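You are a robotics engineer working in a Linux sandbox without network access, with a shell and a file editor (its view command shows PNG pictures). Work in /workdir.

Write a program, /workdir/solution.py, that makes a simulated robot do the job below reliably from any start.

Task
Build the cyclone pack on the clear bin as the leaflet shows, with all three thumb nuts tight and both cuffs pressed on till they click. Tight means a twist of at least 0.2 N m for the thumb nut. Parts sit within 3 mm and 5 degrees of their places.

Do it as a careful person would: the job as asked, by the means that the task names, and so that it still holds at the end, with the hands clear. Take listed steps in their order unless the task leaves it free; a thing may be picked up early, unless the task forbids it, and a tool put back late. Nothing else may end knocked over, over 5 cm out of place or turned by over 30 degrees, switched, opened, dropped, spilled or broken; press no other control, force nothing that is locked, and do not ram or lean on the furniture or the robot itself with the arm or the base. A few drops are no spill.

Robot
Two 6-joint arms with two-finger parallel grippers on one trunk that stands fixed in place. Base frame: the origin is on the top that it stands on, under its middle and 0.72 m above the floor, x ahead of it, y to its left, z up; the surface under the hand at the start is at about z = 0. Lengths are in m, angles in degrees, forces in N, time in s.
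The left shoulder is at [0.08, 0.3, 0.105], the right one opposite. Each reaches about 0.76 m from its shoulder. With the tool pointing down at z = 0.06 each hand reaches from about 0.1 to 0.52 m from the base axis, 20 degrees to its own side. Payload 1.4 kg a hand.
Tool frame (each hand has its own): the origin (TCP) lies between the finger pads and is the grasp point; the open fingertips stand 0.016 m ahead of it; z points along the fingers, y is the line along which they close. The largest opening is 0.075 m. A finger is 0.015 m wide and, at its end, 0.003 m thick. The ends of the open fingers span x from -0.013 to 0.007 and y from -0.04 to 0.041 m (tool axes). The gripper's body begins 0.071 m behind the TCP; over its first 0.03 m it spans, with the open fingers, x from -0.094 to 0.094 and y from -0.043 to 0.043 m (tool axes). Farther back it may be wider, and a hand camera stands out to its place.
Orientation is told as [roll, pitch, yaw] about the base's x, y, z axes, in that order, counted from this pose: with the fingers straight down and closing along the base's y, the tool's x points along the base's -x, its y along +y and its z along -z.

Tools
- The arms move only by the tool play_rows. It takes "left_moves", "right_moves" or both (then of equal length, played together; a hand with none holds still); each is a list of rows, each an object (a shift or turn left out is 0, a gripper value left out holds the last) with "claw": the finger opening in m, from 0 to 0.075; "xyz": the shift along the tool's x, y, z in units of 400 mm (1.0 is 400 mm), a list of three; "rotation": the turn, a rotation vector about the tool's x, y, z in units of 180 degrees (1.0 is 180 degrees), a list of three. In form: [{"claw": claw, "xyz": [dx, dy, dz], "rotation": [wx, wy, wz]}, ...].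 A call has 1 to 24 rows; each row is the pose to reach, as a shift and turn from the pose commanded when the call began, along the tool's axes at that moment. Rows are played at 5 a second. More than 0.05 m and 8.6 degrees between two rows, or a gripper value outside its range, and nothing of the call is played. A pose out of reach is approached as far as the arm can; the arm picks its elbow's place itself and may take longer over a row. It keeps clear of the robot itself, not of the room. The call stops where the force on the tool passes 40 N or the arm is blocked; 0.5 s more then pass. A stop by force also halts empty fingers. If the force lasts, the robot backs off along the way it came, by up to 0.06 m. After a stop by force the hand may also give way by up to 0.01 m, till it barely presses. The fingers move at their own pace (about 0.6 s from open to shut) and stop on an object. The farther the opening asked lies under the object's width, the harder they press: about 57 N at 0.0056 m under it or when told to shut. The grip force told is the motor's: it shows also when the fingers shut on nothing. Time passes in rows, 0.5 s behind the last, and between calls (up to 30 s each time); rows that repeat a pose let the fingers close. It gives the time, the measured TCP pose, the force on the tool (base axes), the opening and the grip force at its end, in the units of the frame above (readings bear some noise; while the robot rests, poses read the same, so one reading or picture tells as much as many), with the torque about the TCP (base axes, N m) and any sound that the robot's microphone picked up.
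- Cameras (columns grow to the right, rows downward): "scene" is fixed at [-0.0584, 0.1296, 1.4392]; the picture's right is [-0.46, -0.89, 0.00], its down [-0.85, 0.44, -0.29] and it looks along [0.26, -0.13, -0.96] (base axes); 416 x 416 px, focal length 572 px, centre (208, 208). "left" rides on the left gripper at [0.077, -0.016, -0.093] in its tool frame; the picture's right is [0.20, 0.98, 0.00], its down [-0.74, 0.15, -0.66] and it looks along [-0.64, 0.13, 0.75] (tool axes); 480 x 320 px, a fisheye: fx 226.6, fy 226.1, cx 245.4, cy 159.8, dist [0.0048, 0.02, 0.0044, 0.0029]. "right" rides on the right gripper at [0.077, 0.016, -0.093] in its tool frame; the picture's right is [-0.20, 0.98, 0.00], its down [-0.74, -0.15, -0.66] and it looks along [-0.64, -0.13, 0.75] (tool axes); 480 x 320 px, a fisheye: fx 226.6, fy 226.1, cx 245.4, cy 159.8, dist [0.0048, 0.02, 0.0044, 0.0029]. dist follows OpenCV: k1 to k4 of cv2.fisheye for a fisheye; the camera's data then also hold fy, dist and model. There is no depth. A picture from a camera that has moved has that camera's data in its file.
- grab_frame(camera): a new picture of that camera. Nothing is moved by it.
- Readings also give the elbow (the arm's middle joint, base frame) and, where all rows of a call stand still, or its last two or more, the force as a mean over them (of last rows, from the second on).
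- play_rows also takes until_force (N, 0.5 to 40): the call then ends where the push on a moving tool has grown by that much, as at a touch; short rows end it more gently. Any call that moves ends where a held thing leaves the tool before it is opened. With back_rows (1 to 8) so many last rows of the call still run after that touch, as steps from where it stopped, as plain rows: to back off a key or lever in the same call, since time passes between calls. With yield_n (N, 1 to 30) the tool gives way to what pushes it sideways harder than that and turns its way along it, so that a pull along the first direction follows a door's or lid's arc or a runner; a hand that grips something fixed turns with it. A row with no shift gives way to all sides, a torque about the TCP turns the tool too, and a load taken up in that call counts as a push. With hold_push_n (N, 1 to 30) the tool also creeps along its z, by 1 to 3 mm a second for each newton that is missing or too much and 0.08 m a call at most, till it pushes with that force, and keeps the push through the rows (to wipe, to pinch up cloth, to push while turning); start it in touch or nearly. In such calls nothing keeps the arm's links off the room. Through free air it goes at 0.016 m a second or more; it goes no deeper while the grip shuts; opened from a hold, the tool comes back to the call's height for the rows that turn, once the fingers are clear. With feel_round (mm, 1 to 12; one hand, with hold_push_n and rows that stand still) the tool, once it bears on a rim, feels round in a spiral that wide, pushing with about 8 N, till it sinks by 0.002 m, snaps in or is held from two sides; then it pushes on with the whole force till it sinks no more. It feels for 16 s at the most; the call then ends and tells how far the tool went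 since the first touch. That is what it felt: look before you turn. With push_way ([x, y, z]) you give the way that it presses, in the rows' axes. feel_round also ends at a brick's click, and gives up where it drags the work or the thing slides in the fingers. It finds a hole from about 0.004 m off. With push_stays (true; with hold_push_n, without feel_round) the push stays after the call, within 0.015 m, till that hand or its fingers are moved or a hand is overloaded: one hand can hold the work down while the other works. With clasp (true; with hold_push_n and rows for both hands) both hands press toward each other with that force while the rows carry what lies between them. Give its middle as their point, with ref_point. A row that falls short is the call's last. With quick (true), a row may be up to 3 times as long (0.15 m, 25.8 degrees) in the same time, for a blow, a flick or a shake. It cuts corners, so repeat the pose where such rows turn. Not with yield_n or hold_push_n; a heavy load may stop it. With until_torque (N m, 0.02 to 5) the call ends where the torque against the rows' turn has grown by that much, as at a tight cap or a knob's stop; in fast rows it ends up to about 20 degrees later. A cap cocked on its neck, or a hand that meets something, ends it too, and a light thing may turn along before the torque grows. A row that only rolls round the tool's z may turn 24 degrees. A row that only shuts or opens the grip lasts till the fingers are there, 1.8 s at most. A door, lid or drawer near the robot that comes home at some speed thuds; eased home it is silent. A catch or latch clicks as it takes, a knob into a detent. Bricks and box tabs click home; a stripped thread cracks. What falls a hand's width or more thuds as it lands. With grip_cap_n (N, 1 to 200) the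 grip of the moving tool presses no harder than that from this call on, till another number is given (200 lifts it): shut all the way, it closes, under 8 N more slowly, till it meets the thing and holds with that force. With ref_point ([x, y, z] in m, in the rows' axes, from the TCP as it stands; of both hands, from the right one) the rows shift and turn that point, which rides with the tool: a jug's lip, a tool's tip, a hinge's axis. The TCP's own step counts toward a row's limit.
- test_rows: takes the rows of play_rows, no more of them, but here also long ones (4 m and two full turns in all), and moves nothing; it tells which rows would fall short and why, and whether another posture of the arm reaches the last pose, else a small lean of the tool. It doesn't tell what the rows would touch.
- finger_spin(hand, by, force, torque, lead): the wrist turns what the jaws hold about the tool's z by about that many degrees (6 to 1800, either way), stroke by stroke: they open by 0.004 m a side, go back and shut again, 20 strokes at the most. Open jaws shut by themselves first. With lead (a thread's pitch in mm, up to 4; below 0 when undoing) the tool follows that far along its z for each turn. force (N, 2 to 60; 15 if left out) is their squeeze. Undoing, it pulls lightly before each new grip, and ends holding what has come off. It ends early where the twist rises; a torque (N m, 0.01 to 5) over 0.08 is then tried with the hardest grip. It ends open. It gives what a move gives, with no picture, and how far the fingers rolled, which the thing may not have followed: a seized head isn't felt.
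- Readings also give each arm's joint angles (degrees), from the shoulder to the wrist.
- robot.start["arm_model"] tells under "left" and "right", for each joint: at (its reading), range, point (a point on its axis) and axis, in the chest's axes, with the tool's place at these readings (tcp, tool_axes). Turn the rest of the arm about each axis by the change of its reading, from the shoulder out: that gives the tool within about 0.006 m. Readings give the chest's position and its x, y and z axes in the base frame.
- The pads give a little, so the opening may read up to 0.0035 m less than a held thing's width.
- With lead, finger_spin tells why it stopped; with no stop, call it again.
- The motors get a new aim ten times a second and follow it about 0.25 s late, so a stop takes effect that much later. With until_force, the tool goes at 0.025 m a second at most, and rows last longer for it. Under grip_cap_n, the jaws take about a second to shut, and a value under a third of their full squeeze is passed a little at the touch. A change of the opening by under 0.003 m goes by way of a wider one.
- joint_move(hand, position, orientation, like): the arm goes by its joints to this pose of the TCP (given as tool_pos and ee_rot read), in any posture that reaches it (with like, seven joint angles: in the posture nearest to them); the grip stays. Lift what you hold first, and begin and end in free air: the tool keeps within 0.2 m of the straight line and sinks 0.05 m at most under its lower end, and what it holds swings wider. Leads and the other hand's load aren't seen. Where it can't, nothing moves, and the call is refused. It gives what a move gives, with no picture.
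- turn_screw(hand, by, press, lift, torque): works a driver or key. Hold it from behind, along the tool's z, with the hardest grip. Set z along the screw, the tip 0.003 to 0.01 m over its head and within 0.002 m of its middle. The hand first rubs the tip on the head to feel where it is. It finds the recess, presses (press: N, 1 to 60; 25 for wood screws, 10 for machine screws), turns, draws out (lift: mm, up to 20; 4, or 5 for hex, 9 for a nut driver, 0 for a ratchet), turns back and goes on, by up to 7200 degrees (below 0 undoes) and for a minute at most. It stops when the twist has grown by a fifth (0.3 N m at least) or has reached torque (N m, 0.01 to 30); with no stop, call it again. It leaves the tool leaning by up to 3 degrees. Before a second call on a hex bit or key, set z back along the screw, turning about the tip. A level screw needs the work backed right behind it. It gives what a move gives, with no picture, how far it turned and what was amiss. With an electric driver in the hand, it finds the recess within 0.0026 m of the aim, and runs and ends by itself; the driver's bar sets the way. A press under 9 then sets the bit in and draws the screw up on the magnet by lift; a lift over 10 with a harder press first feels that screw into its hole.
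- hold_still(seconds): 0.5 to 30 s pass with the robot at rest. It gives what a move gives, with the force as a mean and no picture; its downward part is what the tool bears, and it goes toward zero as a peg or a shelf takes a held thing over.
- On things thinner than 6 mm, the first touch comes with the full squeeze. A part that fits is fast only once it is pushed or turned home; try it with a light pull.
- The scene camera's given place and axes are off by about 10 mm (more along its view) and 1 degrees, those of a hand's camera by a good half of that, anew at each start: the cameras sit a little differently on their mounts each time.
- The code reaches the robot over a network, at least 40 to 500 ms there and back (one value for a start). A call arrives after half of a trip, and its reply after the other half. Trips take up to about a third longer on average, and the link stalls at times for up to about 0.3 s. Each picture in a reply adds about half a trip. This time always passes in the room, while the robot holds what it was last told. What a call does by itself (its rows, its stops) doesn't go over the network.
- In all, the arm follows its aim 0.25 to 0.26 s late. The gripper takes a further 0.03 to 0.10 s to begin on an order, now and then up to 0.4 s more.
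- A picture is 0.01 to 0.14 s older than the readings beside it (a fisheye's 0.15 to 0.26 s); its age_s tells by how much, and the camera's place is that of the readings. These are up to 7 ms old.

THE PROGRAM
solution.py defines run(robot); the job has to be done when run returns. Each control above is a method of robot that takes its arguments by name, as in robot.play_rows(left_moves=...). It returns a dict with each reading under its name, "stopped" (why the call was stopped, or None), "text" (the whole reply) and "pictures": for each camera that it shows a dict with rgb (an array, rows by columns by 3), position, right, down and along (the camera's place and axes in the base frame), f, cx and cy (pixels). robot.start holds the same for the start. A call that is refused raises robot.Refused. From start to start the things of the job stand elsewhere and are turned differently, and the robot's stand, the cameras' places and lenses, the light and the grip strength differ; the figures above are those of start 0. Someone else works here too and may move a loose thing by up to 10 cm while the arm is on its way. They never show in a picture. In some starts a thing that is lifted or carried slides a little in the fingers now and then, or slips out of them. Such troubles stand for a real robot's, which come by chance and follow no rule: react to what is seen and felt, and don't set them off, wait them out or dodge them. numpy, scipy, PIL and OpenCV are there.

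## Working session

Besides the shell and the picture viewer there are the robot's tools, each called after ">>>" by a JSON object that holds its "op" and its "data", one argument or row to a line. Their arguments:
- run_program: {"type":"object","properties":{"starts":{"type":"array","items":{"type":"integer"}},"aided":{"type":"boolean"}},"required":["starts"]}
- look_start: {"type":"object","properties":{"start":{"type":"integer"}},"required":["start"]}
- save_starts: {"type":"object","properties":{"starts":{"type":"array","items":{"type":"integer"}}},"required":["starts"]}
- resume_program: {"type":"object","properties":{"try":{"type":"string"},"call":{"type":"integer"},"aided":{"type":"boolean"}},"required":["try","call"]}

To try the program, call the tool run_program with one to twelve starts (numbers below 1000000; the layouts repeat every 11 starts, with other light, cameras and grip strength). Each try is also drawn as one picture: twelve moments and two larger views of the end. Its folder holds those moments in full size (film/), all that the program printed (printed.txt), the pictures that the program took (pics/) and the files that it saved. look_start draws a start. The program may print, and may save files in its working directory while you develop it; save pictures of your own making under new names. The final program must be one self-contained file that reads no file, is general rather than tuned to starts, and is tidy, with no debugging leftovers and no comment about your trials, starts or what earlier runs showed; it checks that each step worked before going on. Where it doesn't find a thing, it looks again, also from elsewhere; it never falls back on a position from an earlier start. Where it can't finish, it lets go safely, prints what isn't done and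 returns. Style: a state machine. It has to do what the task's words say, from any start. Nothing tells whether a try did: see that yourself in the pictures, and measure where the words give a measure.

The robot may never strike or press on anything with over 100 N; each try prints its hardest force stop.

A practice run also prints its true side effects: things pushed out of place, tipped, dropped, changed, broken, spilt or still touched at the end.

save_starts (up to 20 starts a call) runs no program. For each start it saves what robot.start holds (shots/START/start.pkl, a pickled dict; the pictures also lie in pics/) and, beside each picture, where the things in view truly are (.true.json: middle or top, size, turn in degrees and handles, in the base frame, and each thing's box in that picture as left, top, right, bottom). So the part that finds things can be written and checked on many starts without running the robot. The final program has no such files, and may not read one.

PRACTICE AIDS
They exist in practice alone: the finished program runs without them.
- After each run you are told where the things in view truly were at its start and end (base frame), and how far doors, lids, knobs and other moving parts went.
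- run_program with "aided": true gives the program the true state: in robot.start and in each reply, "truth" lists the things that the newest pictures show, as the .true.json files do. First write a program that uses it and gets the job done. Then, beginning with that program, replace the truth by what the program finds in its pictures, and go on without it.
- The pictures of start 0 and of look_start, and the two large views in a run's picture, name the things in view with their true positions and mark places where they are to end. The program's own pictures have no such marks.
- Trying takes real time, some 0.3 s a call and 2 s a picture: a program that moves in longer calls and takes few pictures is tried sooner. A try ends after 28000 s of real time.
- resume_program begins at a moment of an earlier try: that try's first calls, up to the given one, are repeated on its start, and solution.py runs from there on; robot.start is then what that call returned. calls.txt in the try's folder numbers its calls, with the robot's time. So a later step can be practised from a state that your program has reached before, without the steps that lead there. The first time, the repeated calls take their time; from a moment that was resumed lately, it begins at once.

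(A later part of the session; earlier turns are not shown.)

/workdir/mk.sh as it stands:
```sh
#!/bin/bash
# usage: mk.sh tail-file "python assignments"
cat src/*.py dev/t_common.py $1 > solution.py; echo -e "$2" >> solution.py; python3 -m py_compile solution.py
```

```bash
cd /workdir; cat src/d_parts.py src/f_plan.py
```

```text
# ---------------------------------------------------------------- the parts (mm)

def ring(count, radius, first=0.0):
    angles = np.radians(first + 360.0 * np.arange(count) / count)
    return [(radius * math.cos(a), radius * math.sin(a)) for a in angles]


EARS = ring(3, 70.1)
CONE_HOLES = ring(6, 38.1, 30.0)
INLET = (-81.2, 0.0)


def pipe(inner, outer, low, high):
    return [(inner, low), (outer, low), (outer, high), (inner, high, 1), (inner, low)]


def bores(holes, low, high):
    return [(x, y, [(r + 0.01, high), (r, high), (r, low), (r + 0.01, low)]) for x, y, r in holes]


def plate_shape(low, high, ear_high, hole, hub):
    holes = [(x, y, hole) for x, y in CONE_HOLES] if hole else []
    solids = [(0, 0, [(0, low), (56.2, low), (56.2, high)] + hub)]
    solids += [(x, y, pipe(3.3, 8.35, low, ear_high)) for x, y in EARS]
    return Shape(solids + bores(holes, low, high), holes)


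def plate_bulk(high, ear_low, ear_high, *hub):
    return [(0, 0, 0, 56.2, 0, high), *[(x, y, 0, 8.4, ear_low, ear_high) for x, y in EARS],
            *[(0, 0, 0, r, 0, z) for r, z in hub]]


def blocks(*rows):
    """Upright obstacles as rows (x, y, inner, outer, low, high, half length, half width, yaw).

    A row that ends after high is a ring; the others are boxes with outer added all round.
    """
    return np.array([(*row, 0, 0, 0)[:9] for row in rows], float).reshape(-1, 9)


def balls(points, radius=0.0):
    return np.c_[points, np.full(len(points), radius)]


class Kind:
    """A sort of part.

    bulk lists blocks that enclose it. It is gripped where it is width wide, with the fingertips
    at the height tips. In the pack its foot is at the height seat; on its way there it is
    lined up at the height entry, and it comes to rest proud by so much until it is pressed or
    turned home. It looks the same after a turn by period degrees (0: after any turn). colour
    is in percent of the table's.
    """

    def __init__(self, name, shape, bulk, colour=None, period=0, width=0, tips=0, seat=0, entry=0, proud=0):
        self.name, self.shape, self.colour, self.period = name, shape, colour, period
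        self.width, self.tips, self.seat, self.entry, self.proud = np.array([width, tips, seat, entry, proud]) * MM
        self.bulk = blocks(*bulk) * MM
        self.height, self.radius = self.bulk[:, 5].max(), shape.radius
        points = []
        for x, y, _, outer, low, high in self.bulk[:, :6]:
            for radius in np.arange(outer, 0, -0.014):
                for z in np.linspace(low, high, 2 + int((high - low) / 0.02) * (radius == outer)):
                    points += [(x + u, y + v, z) for u, v in ring(max(4, int(radius / 0.002)), radius)]
        self.skin = np.array(points) if width else shape.rim_points


def turned(profile):
    return Shape([(0, 0, profile)])


TUBE = Kind("red dust tube",
            turned([(0, 0), (15.8, 0), (15.8, 22.8), (23.9, 22.8), (23.9, 26), (15.9, 26), (15.9, 78),
                    (13, 78, 1), (13, 20), (0, 20)]),
            [(0, 0, 0, 16, 0, 78), (0, 0, 0, 24, 22, 26)], width=32, tips=57, seat=14, entry=27, colour=(68, 25, 24))
INLET_CUFF = Kind("green inlet cuff",
                  turned([(11, 0), (16.2, 0), (16.2, 33), (14.5, 36), (11, 36, 1), (11, 0)]),
                  [(0, 0, 0, 16.3, 0, 36)], width=31, tips=13, seat=62, entry=71, proud=1, colour=(26, 55, 37))
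SHROUD = Kind("mesh shroud",
              turned([(0, 0), (28.2, 0), (28.2, 52), (26, 52), (25.9, 49.4), (16.6, 49.4, 1),
                      (16.6, 20), (0, 20)]),
              [(0, 0, 0, 28.2, 0, 52)], width=56, tips=36, seat=40, entry=92, colour=(64, 67, 72))
CARRIER = Kind("black cone carrier", plate_shape(0, 5, 19, 10.6, [(7.55, 5), (7.55, 43), (0, 43)]),
               plate_bulk(5, 0, 19, (7.6, 43)), width=15, tips=20, seat=104, entry=145, period=120, colour=(18, 19, 22))
CONE = Kind("purple cone",
            turned([(0, 0), (4.2, 0), (11, 30), (12.45, 30), (12.45, 44), (9.9, 44, 1), (2, 3), (0, 3)]),
            [(0, 0, 0, 12.5, 30, 44), (0, 0, 0, 10.5, 15, 30), (0, 0, 0, 7.5, 0, 15)],
            width=25, tips=33, seat=79, entry=109, colour=(37, 28, 65))
GASKET = Kind("orange gasket",
              plate_shape(0, 4.2, 4.2, 6.35, [(12.2, 4.2), (12.2, 15.3), (8.5, 15.3, 1), (8.5, 1), (0, 1)]),
              plate_bulk(4.2, 0, 4.2, (12.2, 15.3)), width=24, tips=6.5, seat=123, entry=147, period=120, colour=(85, 43, 20))
PLATE = Kind("grey vortex plate",
             plate_shape(12, 16, 16, 3.3, [(16.2, 16), (16.2, 36), (13, 36, 1), (13, 17), (0, 17)]),
             plate_bulk(16, 12, 16, (16.3, 36)), width=32, tips=19, seat=115, entry=135, period=120, colour=(36, 40, 50))
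FILTER = Kind("white pleated filter", turned(pipe(17.1, 22.2, 0, 32)),
              [(0, 0, 0, 22.4, 0, 32)], width=44, tips=12, seat=131, entry=151, colour=(46, 48, 52))
SLEEVE = Kind("blue foam sleeve", turned(pipe(23.1, 28.9, 0, 31)),
              [(0, 0, 0, 29, 0, 31)], width=57, tips=11, seat=131, entry=163, colour=(20, 42, 69))
LID = Kind("purple filter lid",
           plate_shape(0, 4.3, 4.3, 0, [(33.3, 4.3), (33.3, 33.7), (29.1, 38.6), (16.4, 38.6), (16.4, 50),
                                        (10.6, 50), (10.6, 60), (8.5, 60, 1), (8.5, 40), (0, 40)]),
           plate_bulk(4.3, 0, 4.3, (33.4, 38.6), (16.4, 50), (11, 60)), width=32, tips=40.5,
           seat=131, entry=163, period=120, colour=(35, 24, 70))
NUT = Kind("thumb nut",
           turned([(0, 0), (12.45, 0), (12.45, 14.5), (5.6, 14.5), (5.1, 15.5, 1), (0, 15.5)]),
           [(0, 0, 0, 12.6, 0, 15)], width=25, tips=3.5, seat=135.3, entry=145, proud=5.5, colour=(30, 31, 32))
OUTLET_CUFF = Kind("yellow outlet cuff",
                   turned([(10.6, 0), (16, 0), (16, 14), (14.8, 14), (14.8, 28), (10.6, 28, 1), (10.6, 0)]),
                   [(0, 0, 0, 16.1, 0, 28)], width=31, tips=7, seat=181, entry=191, proud=1, colour=(85, 71, 25))

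BIN = Kind("clear bin",
           Shape([(0, 0, [(53, 98.7), (57, 98.7), (57, 104), (53, 104), (53, 98.7)]),
                  (0, 0, [(0, 11.5), (11.4, 11.5), (11.4, 26.5, 1), (0, 26.5)]),
                  (0, 0, [(61.1, 5), (61.1, 22.1, 1), (56.1, 22.1), (56.1, 11.5, 1), (0, 11.5)]),
                  (*INLET, [(0, 33), (16.3, 33), (16.3, 62), (11.4, 62, 1), (11.4, 70.7), (0, 70.7)]),
                  *[(x, y, [(0, 92.5), (8.4, 92.5), (8.4, 104), (3, 104), (3, 144.5), (0, 144.5)])
                    for x, y in EARS]],
                 boxes=[((-75.3, -75.3, 0), (75.3, 75.3, 5))]),
           [(0, 0, 0, 0, 0, 6, 75.3, 75.3),
            (0, 0, 53, 57, 0, 104), (0, 0, 53, 61, 0, 22), (0, 0, 0, 11.4, 0, 27),
            (*INLET, 0, 16.3, 33, 62), (*INLET, 0, 11.4, 62, 71), (-68, 0, 0, 15, 33, 62),
            *[(x, y, 0, 8.4, 92, 104) for x, y in EARS], *[(x, y, 0, 3, 104, 145) for x, y in EARS]],
           period=360)
RACK = Kind("wooden rack",
            Shape(bores([(x, y, 10.6) for x in (-23, 23) for y in (-44, 0, 44)], 30, 35),
                  boxes=[((-45, -66, 30), (45, 66, 35)), ((-45, -66, 0), (45, -60, 30)), ((-45, 60, 0), (45, 66, 30))]),
            [(0, 0, 0, 0, 29, 35, 45, 66), (0, -63, 0, 0, 0, 35, 45, 3), (0, 63, 0, 0, 0, 35, 45, 3)], period=180)

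CENTRE = [(0.0, 0.0)]
LEAFLET_STEPS = [(TUBE, CENTRE), (INLET_CUFF, [INLET]), (SHROUD, CENTRE), (CARRIER, CENTRE), (CONE, CONE_HOLES),
                 (GASKET, CENTRE), (PLATE, CENTRE), (FILTER, CENTRE), (SLEEVE, CENTRE), (LID, CENTRE),
                 (NUT, EARS), (OUTLET_CUFF, CENTRE)]
COUNTS = {BIN: 1, RACK: 1, **{kind: len(places) for kind, places in LEAFLET_STEPS}}


class Thing:
    """A part in the room and its pose."""

    def __init__(self, kind, T):
        self.kind, self.T, self.fitted = kind, T, False

    def upright(self):
        return lean_of(self.T) < 8

    def bulk(self):
        """Blocks that enclose it."""
        if not self.upright():
            size = 4 * MM
            return blocks(*[(x, y, 0, size, z - size, z) for x, y, z in apply(self.T, self.kind.skin)])
        rows = self.kind.bulk.copy()
        rows[:, :2] = apply(self.T, np.c_[rows[:, :2], rows[:, 4:6].mean(1)])[:, :2]
        rows[:, 4:6] += self.T[2, 3]
        rows[:, 8] = math.radians(yaw_of(self.T))
        return rows


def distances(spheres, obstacles):
    """Gap between each sphere (x, y, z, r) and the nearest of the blocks."""
    low, high = spheres[:, :3].min(0) - 0.07, spheres[:, :3].max(0) + 0.07
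    size = obstacles[:, [3, 6, 7]].sum(1, keepdims=True)
    near = (obstacles[:, :2] + size > low[:2]).all(1) & (obstacles[:, :2] - size < high[:2]).all(1)
    x, y, inner, outer, bottom, top, length, width, yaw = obstacles[near & (obstacles[:, 5] > low[2])].T
    x, y, z = spheres[:, :1] - x, spheres[:, 1:2] - y, spheres[:, 2:3]
    out = np.sqrt(x * x + y * y)
    for k in np.flatnonzero(length):
        c, s = math.cos(yaw[k]), math.sin(yaw[k])
        out[:, k] = beyond(np.abs(c * x[:, k] + s * y[:, k]) - length[k], np.abs(c * y[:, k] - s * x[:, k]) - width[k])
    radial = np.maximum(np.where(inner > 0, inner - out, -1.0), out - outer)
    return beyond(radial, np.maximum(bottom - z, z - top)).min(1, initial=0.1) - spheres[:, 3]


def beyond(a, b):
    """Distance from a corner's material, given the distances from its two faces."""
    return np.sqrt(np.maximum(a, 0) ** 2 + np.maximum(b, 0) ** 2) + np.minimum(np.maximum(a, b), 0)


def clearance(spheres, obstacles):
    return distances(spheres, obstacles).min()


# ---------------------------------------------------------------- planning

PAD = np.array([-1.0, 0.0, 9.0]) * MM
SHOULDER = np.array([0.029, 0.0, 0.092])
TILTS = (20, 26, 14, 32, 8, 38, 0, 46)
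PICK_SLACKS = (8 * MM, 5.5 * MM, 4 * MM)
SCREW_SLACK = 5 * MM
PARK = np.radians([-25, -35, 105, 70, 90, 0])
SURVEY = np.radians([
    [11, -36, 121, 77, 103, 35], [34, -35, 121, 81, 103, 47], [113, -36, 122, 75, 99, 28], [88, -37, 120, 80, 113, 54],
    [60, 5, 81, 78, 91, 2], [65, 0, 94, 46, 68, -25], [68, 15, 67, 80, 81, -28], [63, 16, 57, 80, 75, -28],
    [30, 33, 44, 80, 69, -43], [25, 31, 45, 81, 113, 42], [31, 17, 64, 80, 107, 44], [24, 14, 71, 80, 116, 61],
    [-48, 17, 79, 79, 56, 96], [-2, 13, 75, 63, 68, -36], [-6, 16, 67, 76, 61, -53], [17, -5, 90, 80, 75, -47],
    [-7, -35, 119, 80, 71, -51], [-35, -37, 120, 81, 77, -39]])


def grasp_pose(kind, bearing, tilt):
    """The tool's pose in the frame of a part that it grips."""
    R = tool_axes(bearing, tilt)
    angle = math.radians(abs(tilt))
    height = kind.tips + 7 * MM * math.cos(angle) + 8 * MM * math.sin(angle)
    return pose(UP * height - R @ PAD, R)


class Reach:
    """A straight way down to a pose of the tool, with its joint angles and what it costs."""

    def __init__(self, T, rise, aside, path, opening, room, cost):
        self.T, self.rise, self.aside, self.path = T, rise, aside, path
        self.opening, self.room, self.cost = opening, room, cost


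def plan_reach(arm, T, rise, width, slacks, obstacles, aside=np.zeros(3)):
    """The way from rise above T down to T with the fingers round something width wide, or None."""
    top = arm.chain.solve(shifted(T, UP * rise))
    if top is None:
        return None
    best = None
    for slack in slacks:
        opening = min(0.075, width + 2 * slack)
        body = hand_spheres(arm.hand, opening)
        shifts = [UP * z for z in np.linspace(0, rise, 2 + int(rise / 0.03))]
        shifts += [shift + aside for shift in shifts if aside.any()]
        spheres = np.vstack([placed_spheres(shifted(T, shift), body) for shift in shifts])
        room = clearance(spheres, obstacles)
        if (spheres[:, 2] > spheres[:, 3]).all() and (best is None or room > best[0] + 0.5 * MM):
            best = room, opening
        if room > 5 * MM or room < -6 * MM:
            break
    if best is None or best[0] < 1.0 * MM:
        return None
    path = [top, arm.chain.solve(T)]
    if path[-1] is None or clearance(arm.link_spheres(path[-1])[2:], obstacles) < 5 * MM:
        return None
    own = shoulder_gap(arm, top, spheres)
    if own < 0.04:
        return None
    limits = arm.chain.limits
    spare = np.degrees(np.minimum(np.array(path) - limits[:, 0], limits[:, 1] - np.array(path)).min())
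    cost = 3 * math.exp(-best[0] / (4 * MM)) + math.exp(-(spare - 3) / 4) + 0.15 * abs(path[-1][5])
    return Reach(T, rise, aside, path, best[1], best[0], cost + 4 * math.exp((0.04 - own) / 0.012))


def shoulder_gap(arm, q, spheres):
    shoulder = arm.chain.points[0] * [1, 1, 0] + turn(arm.chain.axes[0] * q[0]) @ SHOULDER
    return (np.linalg.norm(spheres[:, :3] - shoulder, axis=1) - spheres[:, 3]).min()


def raised(arm, q, rise):
    """Joint angles with the tool higher by rise, leaning it further where that is needed."""
    T = shifted(arm.chain.true_pose(q), UP * rise)
    out = T[:3, 3] - arm.chain.points[0]
    axis = np.cross(out, UP) / norm(out[:2])
    for lean in range(0, 60, 8):
        found = arm.chain.solve(nudged(T, np.r_[0, 0, 0, axis * math.radians(lean)]))
        if found is not None:
            return found
    return None


def path_room(arm, path, body, obstacles, enough):
    """The least gap along a path of joint angles; near its ends a gap counts for more."""
    samples = [path[0]]
    for a, b in zip(path, path[1:]):
        count = 1 + int(np.abs((b - a) * [1, 1, 1, 0.6, 0.5, 0.4]).max() / 0.025)
        samples += [a + (b - a) * k / count for k in range(1, count + 1)]
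    ends = [arm.chain.true_pose(q) for q in (path[0], path[-1])]
    least = np.inf
    for k in np.random.default_rng(0).permutation(len(samples)):
        T = arm.chain.true_pose(samples[k])
        spheres = placed_spheres(T, body)
        if k % 3 == 0:
            spheres = np.vstack([spheres, arm.link_spheres(samples[k])[2:]])
        room = min(clearance(spheres, obstacles), (spheres[:, 2] - spheres[:, 3]).min())
        away = min(norm(gap(T, end) * [1, 1, 1, 0.1, 0.1, 0.1]) for end in ends)
        least = min(least, room + max(0.0, 12 * MM - 0.3 * away))
        if least < enough:
            break
    return least


def plan_route(arm, start, goal, body, obstacles):
    """A path of joint angles from start to goal that keeps body clear of the obstacles, or None."""
    rises = (0, 0.03, 0.07, 0.12, 0.18, 0.25)
    ups = [[q if not rise else raised(arm, q, rise) for rise in rises] for q in (start, goal)]
    best, best_room = None, 5 * MM
    for i, j in sorted(np.ndindex(len(rises), len(rises)), key=sum):
        if ups[0][i] is None or ups[1][j] is None:
            continue
        path = [ups[0][i]] * (i > 0) + [ups[1][j]] * (j > 0) + [goal]
        room = path_room(arm, [start, *path], body, obstacles, best_room)
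        if room > best_room:
            best, best_room = path, room
        if best_room > 18 * MM:
            break
    return best


def way_out(thing, lift, obstacles):
    """The level shift that frees a thing from what overhangs or closely hems it."""
    skin = apply(thing.T, thing.kind.skin)
    column = np.vstack([skin + UP * z for z in np.linspace(6 * MM, lift, 6)])
    shifts = [np.zeros(3)] + [np.array([x, y, 0]) for r in (5, 10, 16, 24) for x, y in ring(12, r * MM)]
    if clearance(balls(column), obstacles) > 3 * MM:
        return shifts[0]
    start = clearance(balls(skin), obstacles)
    shifts = [shift for shift in shifts if clearance(balls(skin + shift / 2), obstacles) >= min(start, 2 * MM)]
    return max(shifts, key=lambda shift: min(clearance(balls(column + shift), obstacles), 5 * MM) - 0.1 * norm(shift))


def grasps_of(kind):
    return {(tilt, bearing): grasp_pose(kind, bearing, tilt) for tilt in TILTS for bearing in range(0, 360, 15)}


def plan_picks(arm, thing, obstacles):
    """The ways in which the arm can take a thing, by tilt and bearing."""
    kind = thing.kind
    lift = min(kind.height - kind.tips + 0.022, 0.045)
    aside = way_out(thing, lift, obstacles)
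    picks = {key: plan_reach(arm, thing.T @ grasp, lift, kind.width, PICK_SLACKS, obstacles, aside)
             for key, grasp in grasps_of(kind).items()}
    return {key: pick for key, pick in picks.items() if pick}


def plan_places(arm, kind, goal, rise, obstacles):
    """The ways in which the arm can set a part down at goal from rise above it, by tilt and bearing."""
    places = {key: plan_reach(arm, goal @ grasp, rise, kind.width, (3.5 * MM,), obstacles)
              for key, grasp in grasps_of(kind).items()}
    return {key: place for key, place in places.items() if place}


def rise_for(kind):
    """How far above its seat a part is clear of the pack."""
    clear = {TUBE: 0.114, SHROUD: 0.114, CONE: 0.133, PLATE: 0.154}.get(kind, kind.entry + 9 * MM)
    return clear - kind.seat


class Transfer:
    """How one hand takes a part and brings it to the pose goal."""

    def __init__(self, arm, thing, pick, place, tilt):
        self.arm, self.thing, self.pick, self.place = arm, thing, pick, place
        self.cost = pick.cost + place.cost + abs(tilt - 20) / 25
        self.grasp = inverse(thing.T) @ pick.T
        self.goal = place.T @ inverse(self.grasp)


def pair_up(thing, picks, places):
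    """Transfers from the picks and places of both arms, the best first."""
    found = []
    for arm in picks:
        for (tilt, bearing), pick in picks[arm].items():
            fitting = [place for key, place in places[arm].items()
                       if key[0] == tilt and (key[1] - bearing) % (thing.kind.period or 15) == 0]
            if fitting:
                found.append(Transfer(arm, thing, pick, min(fitting, key=lambda place: place.cost), tilt))
    return sorted(found, key=lambda transfer: transfer.cost)


class Swing:
    """How one hand turns a nut: with this tilt, from the heading start clockwise to the heading end."""

    def __init__(self, arm, tilt, start, end, reach):
        self.arm, self.tilt, self.start, self.end, self.reach = arm, tilt, start, end, reach
        self.worth = start - end - 2 * abs(tilt - 14)


def plan_swings(arm, centre, obstacles):
    """Ways for the arm to turn a nut that is at centre, the best first."""
    found = []
    for tilt in (8, 14, 20, 26, 32):
        run = []
        for heading in range(180, -186, -5):
            reach = plan_reach(arm, pose(centre) @ grasp_pose(NUT, heading, tilt), 0.022, NUT.width, (SCREW_SLACK,),
                               obstacles)
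            if reach and reach.room > 2.5 * MM and heading >= -180:
                run.append((heading, reach))
                continue
            run = run[max(0, len(run) - 28) // 2:][:28]
            if len(run) > 8:
                found.append(Swing(arm, tilt, run[0][0], run[-1][0], run[0][1]))
            run = []
    return sorted(found, key=lambda swing: -swing.worth)


def sight_of(view, points, bodies):
    """How well a view shows each of the points, from 0 to 1."""
    way = view.T[:3, 3] - points
    distance = np.linalg.norm(way, axis=1)
    worth = np.clip(0.28 * way[:, 2] / distance ** 2 - 0.35, 0, 0.6) / 0.6 * (distance > 0.13)
    worth[worth > 0] *= in_sight(view, points[worth > 0], bodies)
    return worth


def plan_looks(arm, view, points, need, room, count, seed):
    """Joint angles from which the arm's camera shows the points that are needed most, and from many sides.

    view is any view that this camera has taken. need is lowered by what the looks will show.
    """
    low, high = np.radians([-50, -38, 35, 35, 55, -100]), np.radians([115, 50, 122, 82, 120, 100])
    body, obstacles, bodies = hand_spheres(arm.hand, 0.075), room.obstacles(), room.bodies()
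    wanted, parked, options = np.flatnonzero(need > 0.05 * need.max()), arm.other().outline(PARK), []
    for q in np.random.default_rng(seed).uniform(low, high, (1500, 6)):
        other = view.taken_from(q, parked)
        spheres = placed_spheres(other.tool, body)
        if ((spheres[:, 2] - spheres[:, 3]).min() > 0.1 and shoulder_gap(arm, q, spheres) > 0.06
                and clearance(np.vstack([spheres, arm.link_spheres(q)[2:]]), obstacles) > 0.03):
            options.append((sight_of(other, points[wanted], []) @ need[wanted], q, other))
    options = sorted(options, key=lambda option: -option[0])[:120]
    options = [(q, other.T[:3, 3], sight_of(other, points[wanted], bodies)) for _, q, other in options]
    chosen = []
    while options and len(chosen) < count:
        q, eye, worth = max(options, key=lambda option: option[2] @ need[wanted])
        options = [option for option in options if norm(option[1] - eye) > 0.07]
        need[wanted] *= 1 - 0.4 * worth
        chosen.append(q)
    return sorted(chosen, key=lambda q: q[0])
```

```bash
cd /workdir; cat src/c_fit.py src/d_search.py
```

```text
# ---------------------------------------------------------------- shapes and their outlines

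class Shape:
    """A rigid thing made of turned solids and boxes; measures are in mm.

    A solid is (x, y, profile). Its profile runs through points (r, z) with the material on the
    left; a third entry marks a rim that shows even where it is no outline. Holes (x, y, r) go
    through flat faces. A box is (low corner, high corner); the edges of the first one's top show.
    """

    def __init__(self, solids, holes=(), boxes=()):
        walls, rims, circles = [], [], []
        for x, y, profile in solids:
            normals = []
            for a, b in zip(profile, profile[1:]):
                length = math.hypot(b[0] - a[0], b[1] - a[1]) + 1e-9
                normals.append(((b[1] - a[1]) / length, (a[0] - b[0]) / length))
                walls.append((x, y, a[0], a[1], b[0], b[1]))
            for k, corner in enumerate(profile):
                closed = profile[0][:2] == profile[-1][:2]
                if corner[0] <= 0 or (closed and k == len(profile) - 1):
                    continue
                before = normals[k - 1] if k or closed else normals[0]
                after = normals[min(k, len(normals) - 1)]
                shows = len(corner) > 2
                if not shows and before[0] * after[1] - before[1] * after[0] <= 0.01:
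                    continue
                if max(before[1], after[1]) > 0.5:
                    circles.append((x, y, *corner[:2]))
                count = int(min(72, max(14, 2.2 * corner[0])))
                for angle in (np.arange(count) + 0.5) * 2 * math.pi / count:
                    c, s = math.cos(angle), math.sin(angle)
                    rims.append((x + corner[0] * c, y + corner[0] * s, corner[1], -s, c, 0,
                                 before[0] * c, before[0] * s, before[1],
                                 after[0] * c, after[0] * s, after[1], shows))
        for (x0, y0, _), (x1, y1, z) in boxes[:1]:
            rims += [(x, y, z, 1, 0, 0, *[0] * 6, 1) for x in np.arange(x0 + 2, x1, 4) for y in (y0, y1)]
            rims += [(x, y, z, 0, 1, 0, *[0] * 6, 1) for y in np.arange(y0 + 2, y1, 4) for x in (x0, x1)]
        self.boxes = np.array(boxes, float).reshape(-1, 2, 3) * MM
        rims = np.array(rims, float).reshape(-1, 13)
        self.rim_points, self.rim_ways = rims[:, :3] * MM, rims[:, 3:6]
        self.rim_faces, self.rim_shows = (rims[:, 6:9], rims[:, 9:12]), rims[:, 12] > 0
        walls = np.array(walls, float).reshape(-1, 6) * MM
        flat = np.abs(walls[:, 5] - walls[:, 3]) < 1e-6
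        self.flats, self.slopes = walls[flat], walls[~flat]
        self.holes = np.array(holes, float).reshape(-1, 3) * MM
        self.height = self.rim_points[:, 2].max()
        self.radius = np.linalg.norm(self.rim_points[:, :2], axis=1).max() + MM
        sides = []
        for x, y, r0, z0, r1, z1 in self.slopes[self.slopes[:, 5] > self.slopes[:, 3] + 4.5 * MM]:
            count = int((z1 - z0) / (2.2 * MM))
            for share in (np.arange(count) + 0.5) / count:
                sides.append((x, y, r0 + share * (r1 - r0), z0 + share * (z1 - z0), (r1 - r0) / (z1 - z0)))
        self.sides = np.array(sides).reshape(-1, 5)
        circles = np.array([c for c in circles if c[2] > 3.1]) * MM
        tops = np.c_[circles[:, 0] + 0.6 * circles[:, 2], circles[:, 1] + 0.8 * circles[:, 2], circles[:, 3]]
        self.circles = circles[~self.hides(tops, 100 * UP)]

    def edges(self, eye):
        """Points and directions of the edges that would show from eye if nothing hid them."""
        sight = eye - self.rim_points
        facing = [(sight * face).sum(1) for face in self.rim_faces]
        keep = self.rim_shows | (facing[0] * facing[1] < 0)
        points, ways = [self.rim_points[keep]], [self.rim_ways[keep]]
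        x, y, r, z, slope = self.sides.T
        cosine = (r + slope * (eye[2] - z)) / (np.hypot(eye[0] - x, eye[1] - y) + 1e-9)
        keep = np.abs(cosine) < 0.97
        for sign in (-1, 1):
            angle = np.arctan2(eye[1] - y, eye[0] - x) + sign * np.arccos(np.clip(cosine, -1, 1))
            c, s = np.cos(angle), np.sin(angle)
            points.append(np.c_[x + r * c, y + r * s, z][keep])
            ways.append(np.c_[slope * c, slope * s, np.ones_like(c)][keep])
        return np.concatenate(points), np.concatenate(ways)

    def hides(self, points, eye):
        """Whether the shape lies between each point and eye."""
        way = eye - points
        way /= np.linalg.norm(way, axis=1)[:, None]
        px, py, pz = points.T[:, :, None]
        dx, dy, dz = way.T[:, :, None]
        near = 0.6 * MM
        x, y, r0, z0, r1, _ = self.flats.T
        s = (z0 - pz) / np.where(np.abs(dz) < 1e-9, 1e-9, dz)
        X, Y = px + s * dx, py + s * dy
        r = np.hypot(X - x, Y - y)
        hit = (s > near) & ((r - r0) * (r - r1) < 0)
        if len(self.holes):
            i, j = np.nonzero(hit)
            hx, hy, hr = self.holes.T
            hit[i, j] = ~(np.hypot(X[i, j, None] - hx, Y[i, j, None] - hy) < hr).any(1)
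        hidden = hit.any(1)
        x, y, r0, z0, r1, z1 = self.slopes.T
        slope = (r1 - r0) / (z1 - z0)
        radius = r0 + slope * (pz - z0) - 0.05 * MM * np.sign(z1 - z0)
        a = dx * dx + dy * dy - (slope * dz) ** 2
        a = np.where(np.abs(a) < 1e-9, 1e-9, a)
        b = (px - x) * dx + (py - y) * dy - radius * slope * dz
        disc = b * b - a * ((px - x) ** 2 + (py - y) ** 2 - radius ** 2)
        root = np.sqrt(np.maximum(disc, 0))
        for s in ((-b - root) / a, (-b + root) / a):
            z = pz + s * dz
            hidden |= ((disc > 0) & (s > near) & ((z - z0) * (z - z1) < 0)).any(1)
        for box in self.boxes:
            s = (box[:, None] - points) / (way + 1e-12)
            hidden |= np.maximum(s.min(0).max(1), near) < s.max(0).min(1)
        return hidden


def hidden_by(bodies, points, eye):
    """Whether any of the bodies (shape, pose) lies between each point and eye."""
    hidden = np.zeros(len(points), bool)
    way = eye - points
    length = np.linalg.norm(way, axis=1)
    for shape, T in bodies:
        offset = apply(T, [0, 0, shape.height / 2]) - points
        along = np.clip((offset * way).sum(1) / length ** 2, 0, 1)
        reach = math.hypot(shape.radius, shape.height / 2)
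        rows = np.flatnonzero(~hidden & (np.linalg.norm(offset - along[:, None] * way, axis=1) < reach))
        if len(rows):
            back = inverse(T)
            hidden[rows] = shape.hides(apply(back, points[rows]), apply(back, eye))
    return hidden


def sample(image, pixels):
    """Bilinear samples of an image at an array of pixels."""
    pixels = np.asarray(pixels, np.float32)
    flat = pixels.reshape(-1, 2)
    if not len(flat):
        return np.zeros(pixels.shape[:-1] + image.shape[2:], image.dtype)
    padded = np.zeros((-(-len(flat) // 512) * 512, 2), np.float32)
    padded[:len(flat)] = flat
    values = cv2.remap(image, padded.reshape(-1, 512, 2), None, cv2.INTER_LINEAR)
    return values.reshape((-1,) + image.shape[2:])[:len(flat)].reshape(pixels.shape[:-1] + image.shape[2:])


class Trace:
    """The edges of a shape that show in one view, and the picture's edges beside them."""

    STEP = 0.5

    def __init__(self, view, shape, T, others=(), reach=4.0):
        self.view = view
        eye = view.T[:3, 3]
        points, ways = shape.edges(apply(inverse(T), eye))
        pixels = view.project(apply(T, points))
        keep = np.flatnonzero(view.shows(apply(T, points)))
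        keep = keep[~hidden_by([(shape, T), *others], apply(T, points[keep]), eye)]
        self.points, self.pixels = points[keep], pixels[keep]
        along = view.project(apply(T, self.points + 0.1 * MM * ways[keep])) - self.pixels
        along /= np.linalg.norm(along, axis=1)[:, None] + 1e-12
        self.normals = np.c_[-along[:, 1], along[:, 0]]
        self.offsets = np.arange(-reach - self.STEP, reach + self.STEP + 0.01, self.STEP)
        spots = self.pixels[:, None, :] + self.offsets[:, None] * self.normals[:, None, :]
        slopes = sample(view.slopes(), spots).reshape(len(keep), len(self.offsets), 2, 3)
        across = np.linalg.norm(np.einsum("nkac,na->nkc", slopes, self.normals), axis=2)
        sideways = np.linalg.norm(np.einsum("nkac,na->nkc", slopes, along), axis=2)
        left, middle, right = across[:, :-2], across[:, 1:-1], across[:, 2:]
        peak = (middle > left) & (middle >= right) & (middle > 1.3 * sideways[:, 1:-1])
        peak &= view.inside(spots[:, 1:-1])
        bend = np.minimum(left + right - 2 * middle, -1e-6)
        self.found = self.offsets[1:-1] + self.STEP * np.clip(0.5 * (left - right) / bend, -0.5, 0.5)
        strength = np.where(peak, middle, 0)
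        self.trust = strength ** 2 / (strength ** 2 + 5.0 ** 2)
        self.trust *= np.sqrt(strength / (strength.max(1, keepdims=True, initial=0) + 1e-6))

    def moved(self, T):
        """How far each edge point has moved across its edge when the shape is at T."""
        return ((self.view.project(apply(T, self.points)) - self.pixels) * self.normals).sum(1)

    def match(self, moved, width):
        """Distance to the likeliest picture edge and the weight that it deserves."""
        miss = self.found - moved[:, None]
        weight = self.trust / (1 + (miss / width) ** 2) ** 2
        rows, best = np.arange(len(miss)), weight.argmax(1)
        return miss[rows, best], weight[rows, best]


class Fit:
    """Result of a fit: the motion, the share of edges found, their number and what stays unsure."""

    def __init__(self, T, quality, count, spread, step):
        self.T, self.quality, self.count, self.spread, self.step = T, quality, count, spread, step


def fit_shapes(bodies, views, spread, frame, others=(), reach=4.0, start=None):
    """Finds the one motion that lays the bodies (shape, pose) on the edges in the views.

    spread tells how large it may be: three shifts and three turns in the axes of frame.
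    The search begins at start. The result's T is the motion.
    """
    spread = np.maximum(np.array(spread, float), 1e-7)
    free = np.flatnonzero(spread > 1e-6)
    back = inverse(frame)

    def motion(x):
        return frame @ pose(x[:3], turn(x[3:])) @ back

    x = np.zeros(6) if start is None else np.array(start, float)
    quality, count, H = 0.0, 0, np.diag(spread[free] ** -2.0)
    for span, widths in ((reach, (0.7 * reach, 0.5 * reach, 0.35 * reach, 1.2)), (2.5, (1.2, 0.9, 0.7, 0.7))):
        moved = [(shape, motion(x) @ T) for shape, T in bodies]
        traces = [(Trace(view, shape, T, [*others, *moved[:k], *moved[k + 1:]], span), bodies[k][1])
                  for view in views for k, (shape, T) in enumerate(moved)]
        traces = [(trace, T) for trace, T in traces if len(trace.points) >= 6]
        if not traces:
            return Fit(motion(x), 0.0, 0, spread, x)
        count = sum(len(trace.points) for trace, _ in traces)
        J = np.stack([np.concatenate([trace.moved(motion(x + 1e-5 * np.eye(6)[k]) @ T) for trace, T in traces])
                      for k in free], 1) * 1e5
        traces = [trace for trace, _ in traces]
        bounds = np.cumsum([len(trace.points) for trace in traces])[:-1]
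        share = np.concatenate([np.full(len(t.points), min(1.0, 80 / len(t.points))) for t in traces])
        begun = x.copy()
        for width in np.repeat(widths, 2):
            shifts = np.split(J @ (x - begun)[free], bounds)
            miss, weight = map(np.concatenate, zip(*[t.match(m, width) for t, m in zip(traces, shifts)]))
            quality = float(weight.mean())
            weight = weight * share / max(0.6, 0.6 * width) ** 2
            H = J.T @ (J * weight[:, None]) + np.diag(spread[free] ** -2.0)
            x[free] += np.linalg.solve(H, J.T @ (weight * miss) - x[free] / spread[free] ** 2)
    left = np.zeros(6)
    left[free] = np.sqrt(np.diag(np.linalg.inv(H)))
    return Fit(motion(x), quality, count, left, x)


# ---------------------------------------------------------------- finding things

TABLE_LOW, TABLE_HIGH = np.array([-0.02, -0.42]), np.array([0.78, 0.42])


def table_colour(views):
    """The colour that the table has in these views of one camera."""
    points = np.array([(x, y, 0) for x in np.arange(0.05, 0.55, 0.02) for y in np.arange(-0.35, 0.35, 0.02)])
    colours = np.vstack([sample(view.rgb, view.project(points[view.shows(points)])) for view in views])
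    light = colours.sum(1, dtype=float)
    low, high = np.percentile(light, [45, 75])
    return np.median(colours[(light >= low) & (light <= high)], axis=0)


class Overhead:
    """Views laid on level planes and averaged, so that what lies in a plane comes out sharp."""

    CELL, BLOCK = 1.5 * MM, 8

    def __init__(self, views, low=TABLE_LOW, high=TABLE_HIGH):
        self.views, self.low = views, np.maximum(low, TABLE_LOW)
        self.blocks = np.ceil((np.minimum(high, TABLE_HIGH) - self.low) / self.CELL / self.BLOCK).astype(int)
        self.images = [np.dstack([view.rgb / view.chain.white, view.free_pixels()]).astype(np.float32)
                       for view in views]
        self.fields, self.rings = {}, {}

    def picture(self, z):
        steps = [(np.arange(-1, count + 1) + 0.5) * self.BLOCK - 0.5 for count in self.blocks]
        grid = np.dstack([*np.meshgrid(*steps, indexing="ij"), np.zeros(self.blocks + 2)]) * self.CELL
        grid += [*self.low, z]
        total = np.zeros((*((self.blocks + 2) * self.BLOCK), 4), np.float32)
        for view, image in zip(self.views, self.images):
            pixels = view.project(grid)
            way = view.T[:3, 3] - grid
            distance = np.linalg.norm(way, axis=2)
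            weight = np.clip(0.2 * way[..., 2] / distance ** 2 - 0.25, 0, 0.75) ** 2 * view.inside(pixels)
            weight[weight > 0] *= ~view.behind_other_arm(grid[weight > 0])
            if not weight.any():
                continue
            rows, columns = [slice(max(0, k.min() - 1), k.max() + 2) for k in np.nonzero(weight)]
            fine = cv2.resize(np.dstack([pixels, weight])[rows, columns].astype(np.float32), None,
                              fx=self.BLOCK, fy=self.BLOCK)
            layer = cv2.remap(image, fine[..., :2], None, cv2.INTER_LINEAR)
            weight = layer[..., 3] * fine[..., 2]
            layer[..., 3] = 1
            total[rows.start * self.BLOCK:rows.stop * self.BLOCK,
                  columns.start * self.BLOCK:columns.stop * self.BLOCK] += layer * weight[..., None]
        total = total[self.BLOCK:-self.BLOCK, self.BLOCK:-self.BLOCK]
        return (total[..., :3] + 1e-4) / (total[..., 3:] + 1e-4)

    def field(self, z):
        """The direction of the plane's edges as cosine and sine of twice their angle, weak ones scaled down."""
        if z not in self.fields:
            picture = np.log(self.picture(z) + 0.15)
            a, b = cv2.Scharr(picture, -1, 0, 1) / 32, cv2.Scharr(picture, -1, 1, 0) / 32
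            scale = (a * a + b * b).sum(2) + 0.03 ** 2
            self.fields[z] = (a * a - b * b).sum(2) / scale, (2 * a * b).sum(2) / scale
        return self.fields[z]

    def ring(self, radius, z):
        """How well a circle about each cell lies on edges."""
        key = round(radius, 4), round(z / 0.002) * 0.002
        if key not in self.rings:
            span = int(radius / self.CELL) + 2
            a, b = np.mgrid[-span:span + 1, -span:span + 1]
            near = np.maximum(0, 1 - np.abs(np.hypot(a, b) - radius / self.CELL))
            angle = 2 * np.arctan2(b, a)
            self.rings[key] = sum(cv2.filter2D(part, -1, (wave(angle) * near / near.sum()).astype(np.float32),
                                               borderType=cv2.BORDER_CONSTANT)
                                  for part, wave in zip(self.field(key[1]), (np.cos, np.sin)))
        return self.rings[key]

    def guesses(self, kind, count):
        """The likeliest poses of a thing of this kind that stands on the table, each with its score."""
        circles = kind.shape.circles
        weights = np.sqrt(circles[:, 2]) / np.sqrt(circles[:, 2]).sum()
        maps = [self.ring(r, z) * np.float32(weight) for (_, _, r, z), weight in zip(circles, weights)]
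        best, yaws = np.full(maps[0].shape, -1.0, np.float32), np.zeros(maps[0].shape)
        for yaw in range(0, kind.period, 2) if kind.period else [0]:
            shifts = np.round(-circles[:, :3] @ yaw_turn(yaw)[:2].T / self.CELL).astype(int)
            score = sum(np.roll(one, shift, (0, 1)) for one, shift in zip(maps, shifts))
            yaws[score > best] = yaw
            best = np.maximum(best, score)
        cells = np.argwhere(best == cv2.dilate(best, np.ones((11, 11), np.uint8)))
        cells = cells[np.argsort(-best[tuple(cells.T)])[:count]]
        return [(pose([*(self.low + cell * self.CELL), 0], yaw_turn(yaws[tuple(cell)])), best[tuple(cell)])
                for cell in cells]


def has_colour(kind, T, views, bodies):
    """Whether the views show the part's colour where it would be."""
    if kind.colour is None:
        return True
    points = apply(T, [(x, y, kind.tips + 4 * MM) for x, y in ring(8, 0.4 * kind.width)])
    colours = np.vstack([sample(view.rgb, view.project(points[in_sight(view, points, bodies)])) / view.chain.white
                         for view in views])
    if not len(colours):
        return True
    miss = np.log((np.median(colours, axis=0) + 0.05) / (np.array(kind.colour) / 100 + 0.05))
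    return abs(miss.mean()) < 0.7 and norm(miss - miss.mean()) < 0.38


def in_sight(view, points, bodies):
    shown = view.shows(points)
    shown[shown] = ~hidden_by(bodies, points[shown], view.T[:3, 3])
    return shown


TRUNK = blocks((0, 0, 0, 0.05, 0, 0.6))
ARM_BASES = blocks(*[row for y in (-0.3, 0.3) for row in ((0.06, y, 0, 0.052, 0, 0.15),
                                                          (0.063, y, 0, 0, 0, 0.02, 0.042, 0.106))])
BEYOND_THE_TABLE = blocks((0.45, -0.62, 0, 0, 0, 0.1, 0.4, 0.2), (0.45, 0.64, 0, 0, 0, 0.06, 0.4, 0.2))


class Room:
    """What is known to be on the table."""

    def __init__(self):
        self.things, self.fixtures = [], np.vstack([TRUNK, ARM_BASES, BEYOND_THE_TABLE])

    def of(self, kind):
        return [thing for thing in self.things if thing.kind is kind]

    def loose(self):
        return [thing for thing in self.things if thing.kind.width and not thing.fitted]

    def missing(self):
        return [kind for kind, count in COUNTS.items() if len(self.of(kind)) < count]

    def bodies(self, but=None):
        return [(thing.kind.shape, thing.T) for thing in self.things if thing is not but]

    def obstacles(self, but=None):
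        return np.vstack([self.fixtures] + [thing.bulk() for thing in self.things if thing is not but])

    def space_for(self, kind, T, but=None):
        """The gap that would be left round a thing at T."""
        return clearance(balls(apply(T, kind.skin)), self.obstacles(but))

    def free_points(self):
        """Points just above the table where a thing could be."""
        points = np.array([(x, y, 0.012) for x in np.arange(0.01, 0.73, 0.015) for y in np.arange(-0.39, 0.39, 0.015)])
        return points[distances(balls(points), self.obstacles()) > 5 * MM]

    def add_fixtures(self, spots):
        """Takes each cluster of spots that belongs to no known thing for the top of something fixed."""
        spots = spots[(spots[:, 2] > 0.012) & (spots[:, 2] < 0.4) & (spots[:, 0] > 0.2) & (np.abs(spots) < 0.9).all(1)]
        spots = spots[(np.linalg.norm(spots[:, None] - spots, axis=2) < 0.04).sum(1) > 3]
        spots = spots[distances(balls(spots), self.obstacles()) > 0.015]
        tops = {}
        for spot in spots[np.argsort(spots[:, 2])]:
            tops[tuple(np.round(spot[:2] / 0.02))] = (*spot[:2], 0, 0.03, 0, spot[2] + 0.02)
        self.fixtures = np.vstack([self.fixtures, blocks(*tops.values())])

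    def fit(self, kind, T, views, but=None, spread=(4 * MM, 4 * MM, 2 * MM), reach=4.0):
        """A thing's pose near T on the table, and how well the views bear it out (None if they cannot tell)."""
        middle, others = apply(T, UP * kind.height / 2), self.bodies(but)
        views = [view for view in views if view.sees(middle, 0.5) and in_sight(view, middle[None], others)[0]]
        views = sorted(views, key=lambda view: norm(view.T[:3, 3] - middle))[:8]
        turning = 0.05 if kind.period or lean_of(T) > 8 else 0.0
        fit = fit_shapes([(kind.shape, T)], views, [*spread, 0, 0, turning], pose(T[:3, 3]), others, reach)
        if fit.count < 0.25 * len(kind.shape.edges(np.array([0.2, 0, 0.3]))[0]):
            return T, None
        return fit.T @ T, fit.quality * has_colour(kind, fit.T @ T, views, others)

    def doubtful(self, view, but):
        """The loose things that should show in the view and do not."""
        near = [thing for thing in self.loose() if thing is not but and view.sees(thing.T[:3, 3], 0.3)]
        qualities = [self.fit(thing.kind, thing.T, [view], thing, (MM, MM, MM))[1] for thing in near]
        return [thing for thing, quality in zip(near, qualities) if quality is not None and quality < 0.12]

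    def take_stock(self, views):
        """Forgets the loose things that are not in their places and searches for all that are missing."""
        for thing in self.loose():
            quality = self.fit(thing.kind, thing.T, views, thing, (MM, MM, MM))[1]
            if quality is not None and quality < 0.22:
                self.things.remove(thing)
        overhead = Overhead(views)
        for kind in sorted(self.missing(), key=lambda kind: -kind.radius):
            wanted = COUNTS[kind] - len(self.of(kind))
            guesses = [T for T, _ in overhead.guesses(kind, 40) if self.space_for(kind, T) > -4 * MM]
            self.adopt(kind, guesses[:wanted + 4], views)
        for view in views:
            view.gradient = None

    def adopt(self, kind, guesses, views):
        fits = [self.fit(kind, T, views) for T in guesses]
        for T, quality in sorted(fits, key=lambda fit: -(fit[1] or 0)):
            if (quality or 0) > 0.3 and kind in self.missing() and self.space_for(kind, T) > -3 * MM:
                self.things.append(Thing(kind, T))
```

```bash
cd /workdir; ./mk.sh dev/t5.py "" && echo built
```

```text
built
```

>>> {"op": "run_program", "data": {
  "starts": [0],
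  "aided": true
}}

```text
start 0: the program ran to its end; ended at 2444 s after 1352 calls; force stops 2, the hardest at 40 N; side effects: none; picture: runs/021_start0/film.png
truly, at the start (base frame, m): red dust tube middle [0.243, 0.09, 0.039], turned -56.0 degrees; mesh shroud middle [0.147, 0.116, 0.026], turned 93.0 degrees; black cone carrier middle [0.256, 0.241, 0.022], turned -174.0 degrees; purple cone middle [0.373, -0.118, 0.022], turned 17.0 degrees; purple cone middle [0.137, -0.222, 0.022], turned 64.0 degrees; purple cone middle [0.243, -0.34, 0.022], turned 123.0 degrees; purple cone middle [0.189, -0.209, 0.022], turned 9.0 degrees; purple cone middle [0.237, -0.285, 0.022], turned 178.0 degrees; purple cone middle [0.487, -0.354, 0.022], turned -19.0 degrees; orange gasket middle [0.476, 0.255, 0.008], turned -90.0 degrees; grey vortex plate middle [0.416, -0.245, 0.018], turned -90.0 degrees; white pleated filter middle [0.15, -0.078, 0.016], turned 153.0 degrees; blue foam sleeve middle [0.131, 0.013, 0.016], turned 73.0 degrees; purple filter lid middle [0.571, -0.216, 0.03], turned 86.0 degrees; thumb nut middle [0.334, 0.092, 0.008], turned 107.0 degrees; thumb nut middle [0.53, -0.003, 0.008], turned -124.0 degrees
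truly, at the end (base frame, m): red dust tube middle [0.37, 0.0, 0.053], turned -67.0 degrees; mesh shroud middle [0.371, 0.0, 0.066], turned 63.0 degrees; black cone carrier middle [0.365, -0.009, 0.125], turned 150.0 degrees; purple cone middle [0.37, 0.039, 0.101], turned 54.0 degrees; purple cone middle [0.338, 0.02, 0.101], turned -93.0 degrees; purple cone middle [0.338, -0.018, 0.101], turned 24.0 degrees; orange gasket middle [0.381, 0.001, 0.131], turned -90.0 degrees; grey vortex plate middle [0.381, 0.001, 0.133], turned -90.0 degrees; purple filter lid middle [0.364, -0.009, 0.161], turned 150.0 degrees; thumb nut middle [0.44, 0.0, 0.144], turned 162.0 degrees; thumb nut middle [0.335, -0.061, 0.144], turned 175.0 degrees; thumb nut middle [0.335, 0.061, 0.144], turned 86.0 degrees; yellow outlet cuff middle [0.37, 0.001, 0.195], turned 29.0 degrees; green inlet cuff middle [0.289, 0.0, 0.08], turned -10.0 degrees; grey battery cover middle [0.258, -0.457, 0.011], turned -90.0 degrees; white side brush middle [0.353, -0.467, 0.007], turned -90.0 degrees
Done: red dust tube.
The green inlet cuff sticks 6 mm above its seat.
Done: green inlet cuff.
Done: mesh shroud.
Setback: the fingers did not get hold of the black cone carrier.
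Setback: the fingers did not get hold of the black cone carrier.
Done: black cone carrier.
Done: purple cone.
Done: purple cone.
Done: purple cone.
Done: purple cone.
Done: purple cone.
Done: purple cone.
Done: orange gasket.
Done: grey vortex plate.
Done: white pleated filter.
Done: blue foam sleeve.
The purple filter lid sticks 4 mm above its seat.
Done: purple filter lid.
The nut took a twist of 0.46 N m.
Done: thumb nut.
The nut took a twist of 0.48 N m.
Done: thumb nut.
Setback: the thumb nut is not where it was.
Setback: the thumb nut is not where it was.
Setback: the thumb nut is not where it was.
Setback: the thumb nut has shifted.
Setback: the thumb nut is not where it was.
Setback: the thumb nut is not where it was.
Setback: the thumb nut is not where it was.
Setback: the thumb nut has shifted.
The thumb nut sticks 10 mm above its seat.
The thumb nut sticks 12 mm above its seat.
The thumb nut sticks 10 mm above its seat.
The thumb nut sticks 9 mm above its seat.
The thumb nut sticks 10 mm above its seat.
The thumb nut sticks 8 mm above its seat.
The thumb nut sticks 10 mm above its seat.
The thumb nut sticks 9 mm above its seat.
The nut took a twist of 0.46 N m.
Done: thumb nut.
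Done: yellow outlet cuff.
The cyclone pack is built.
```

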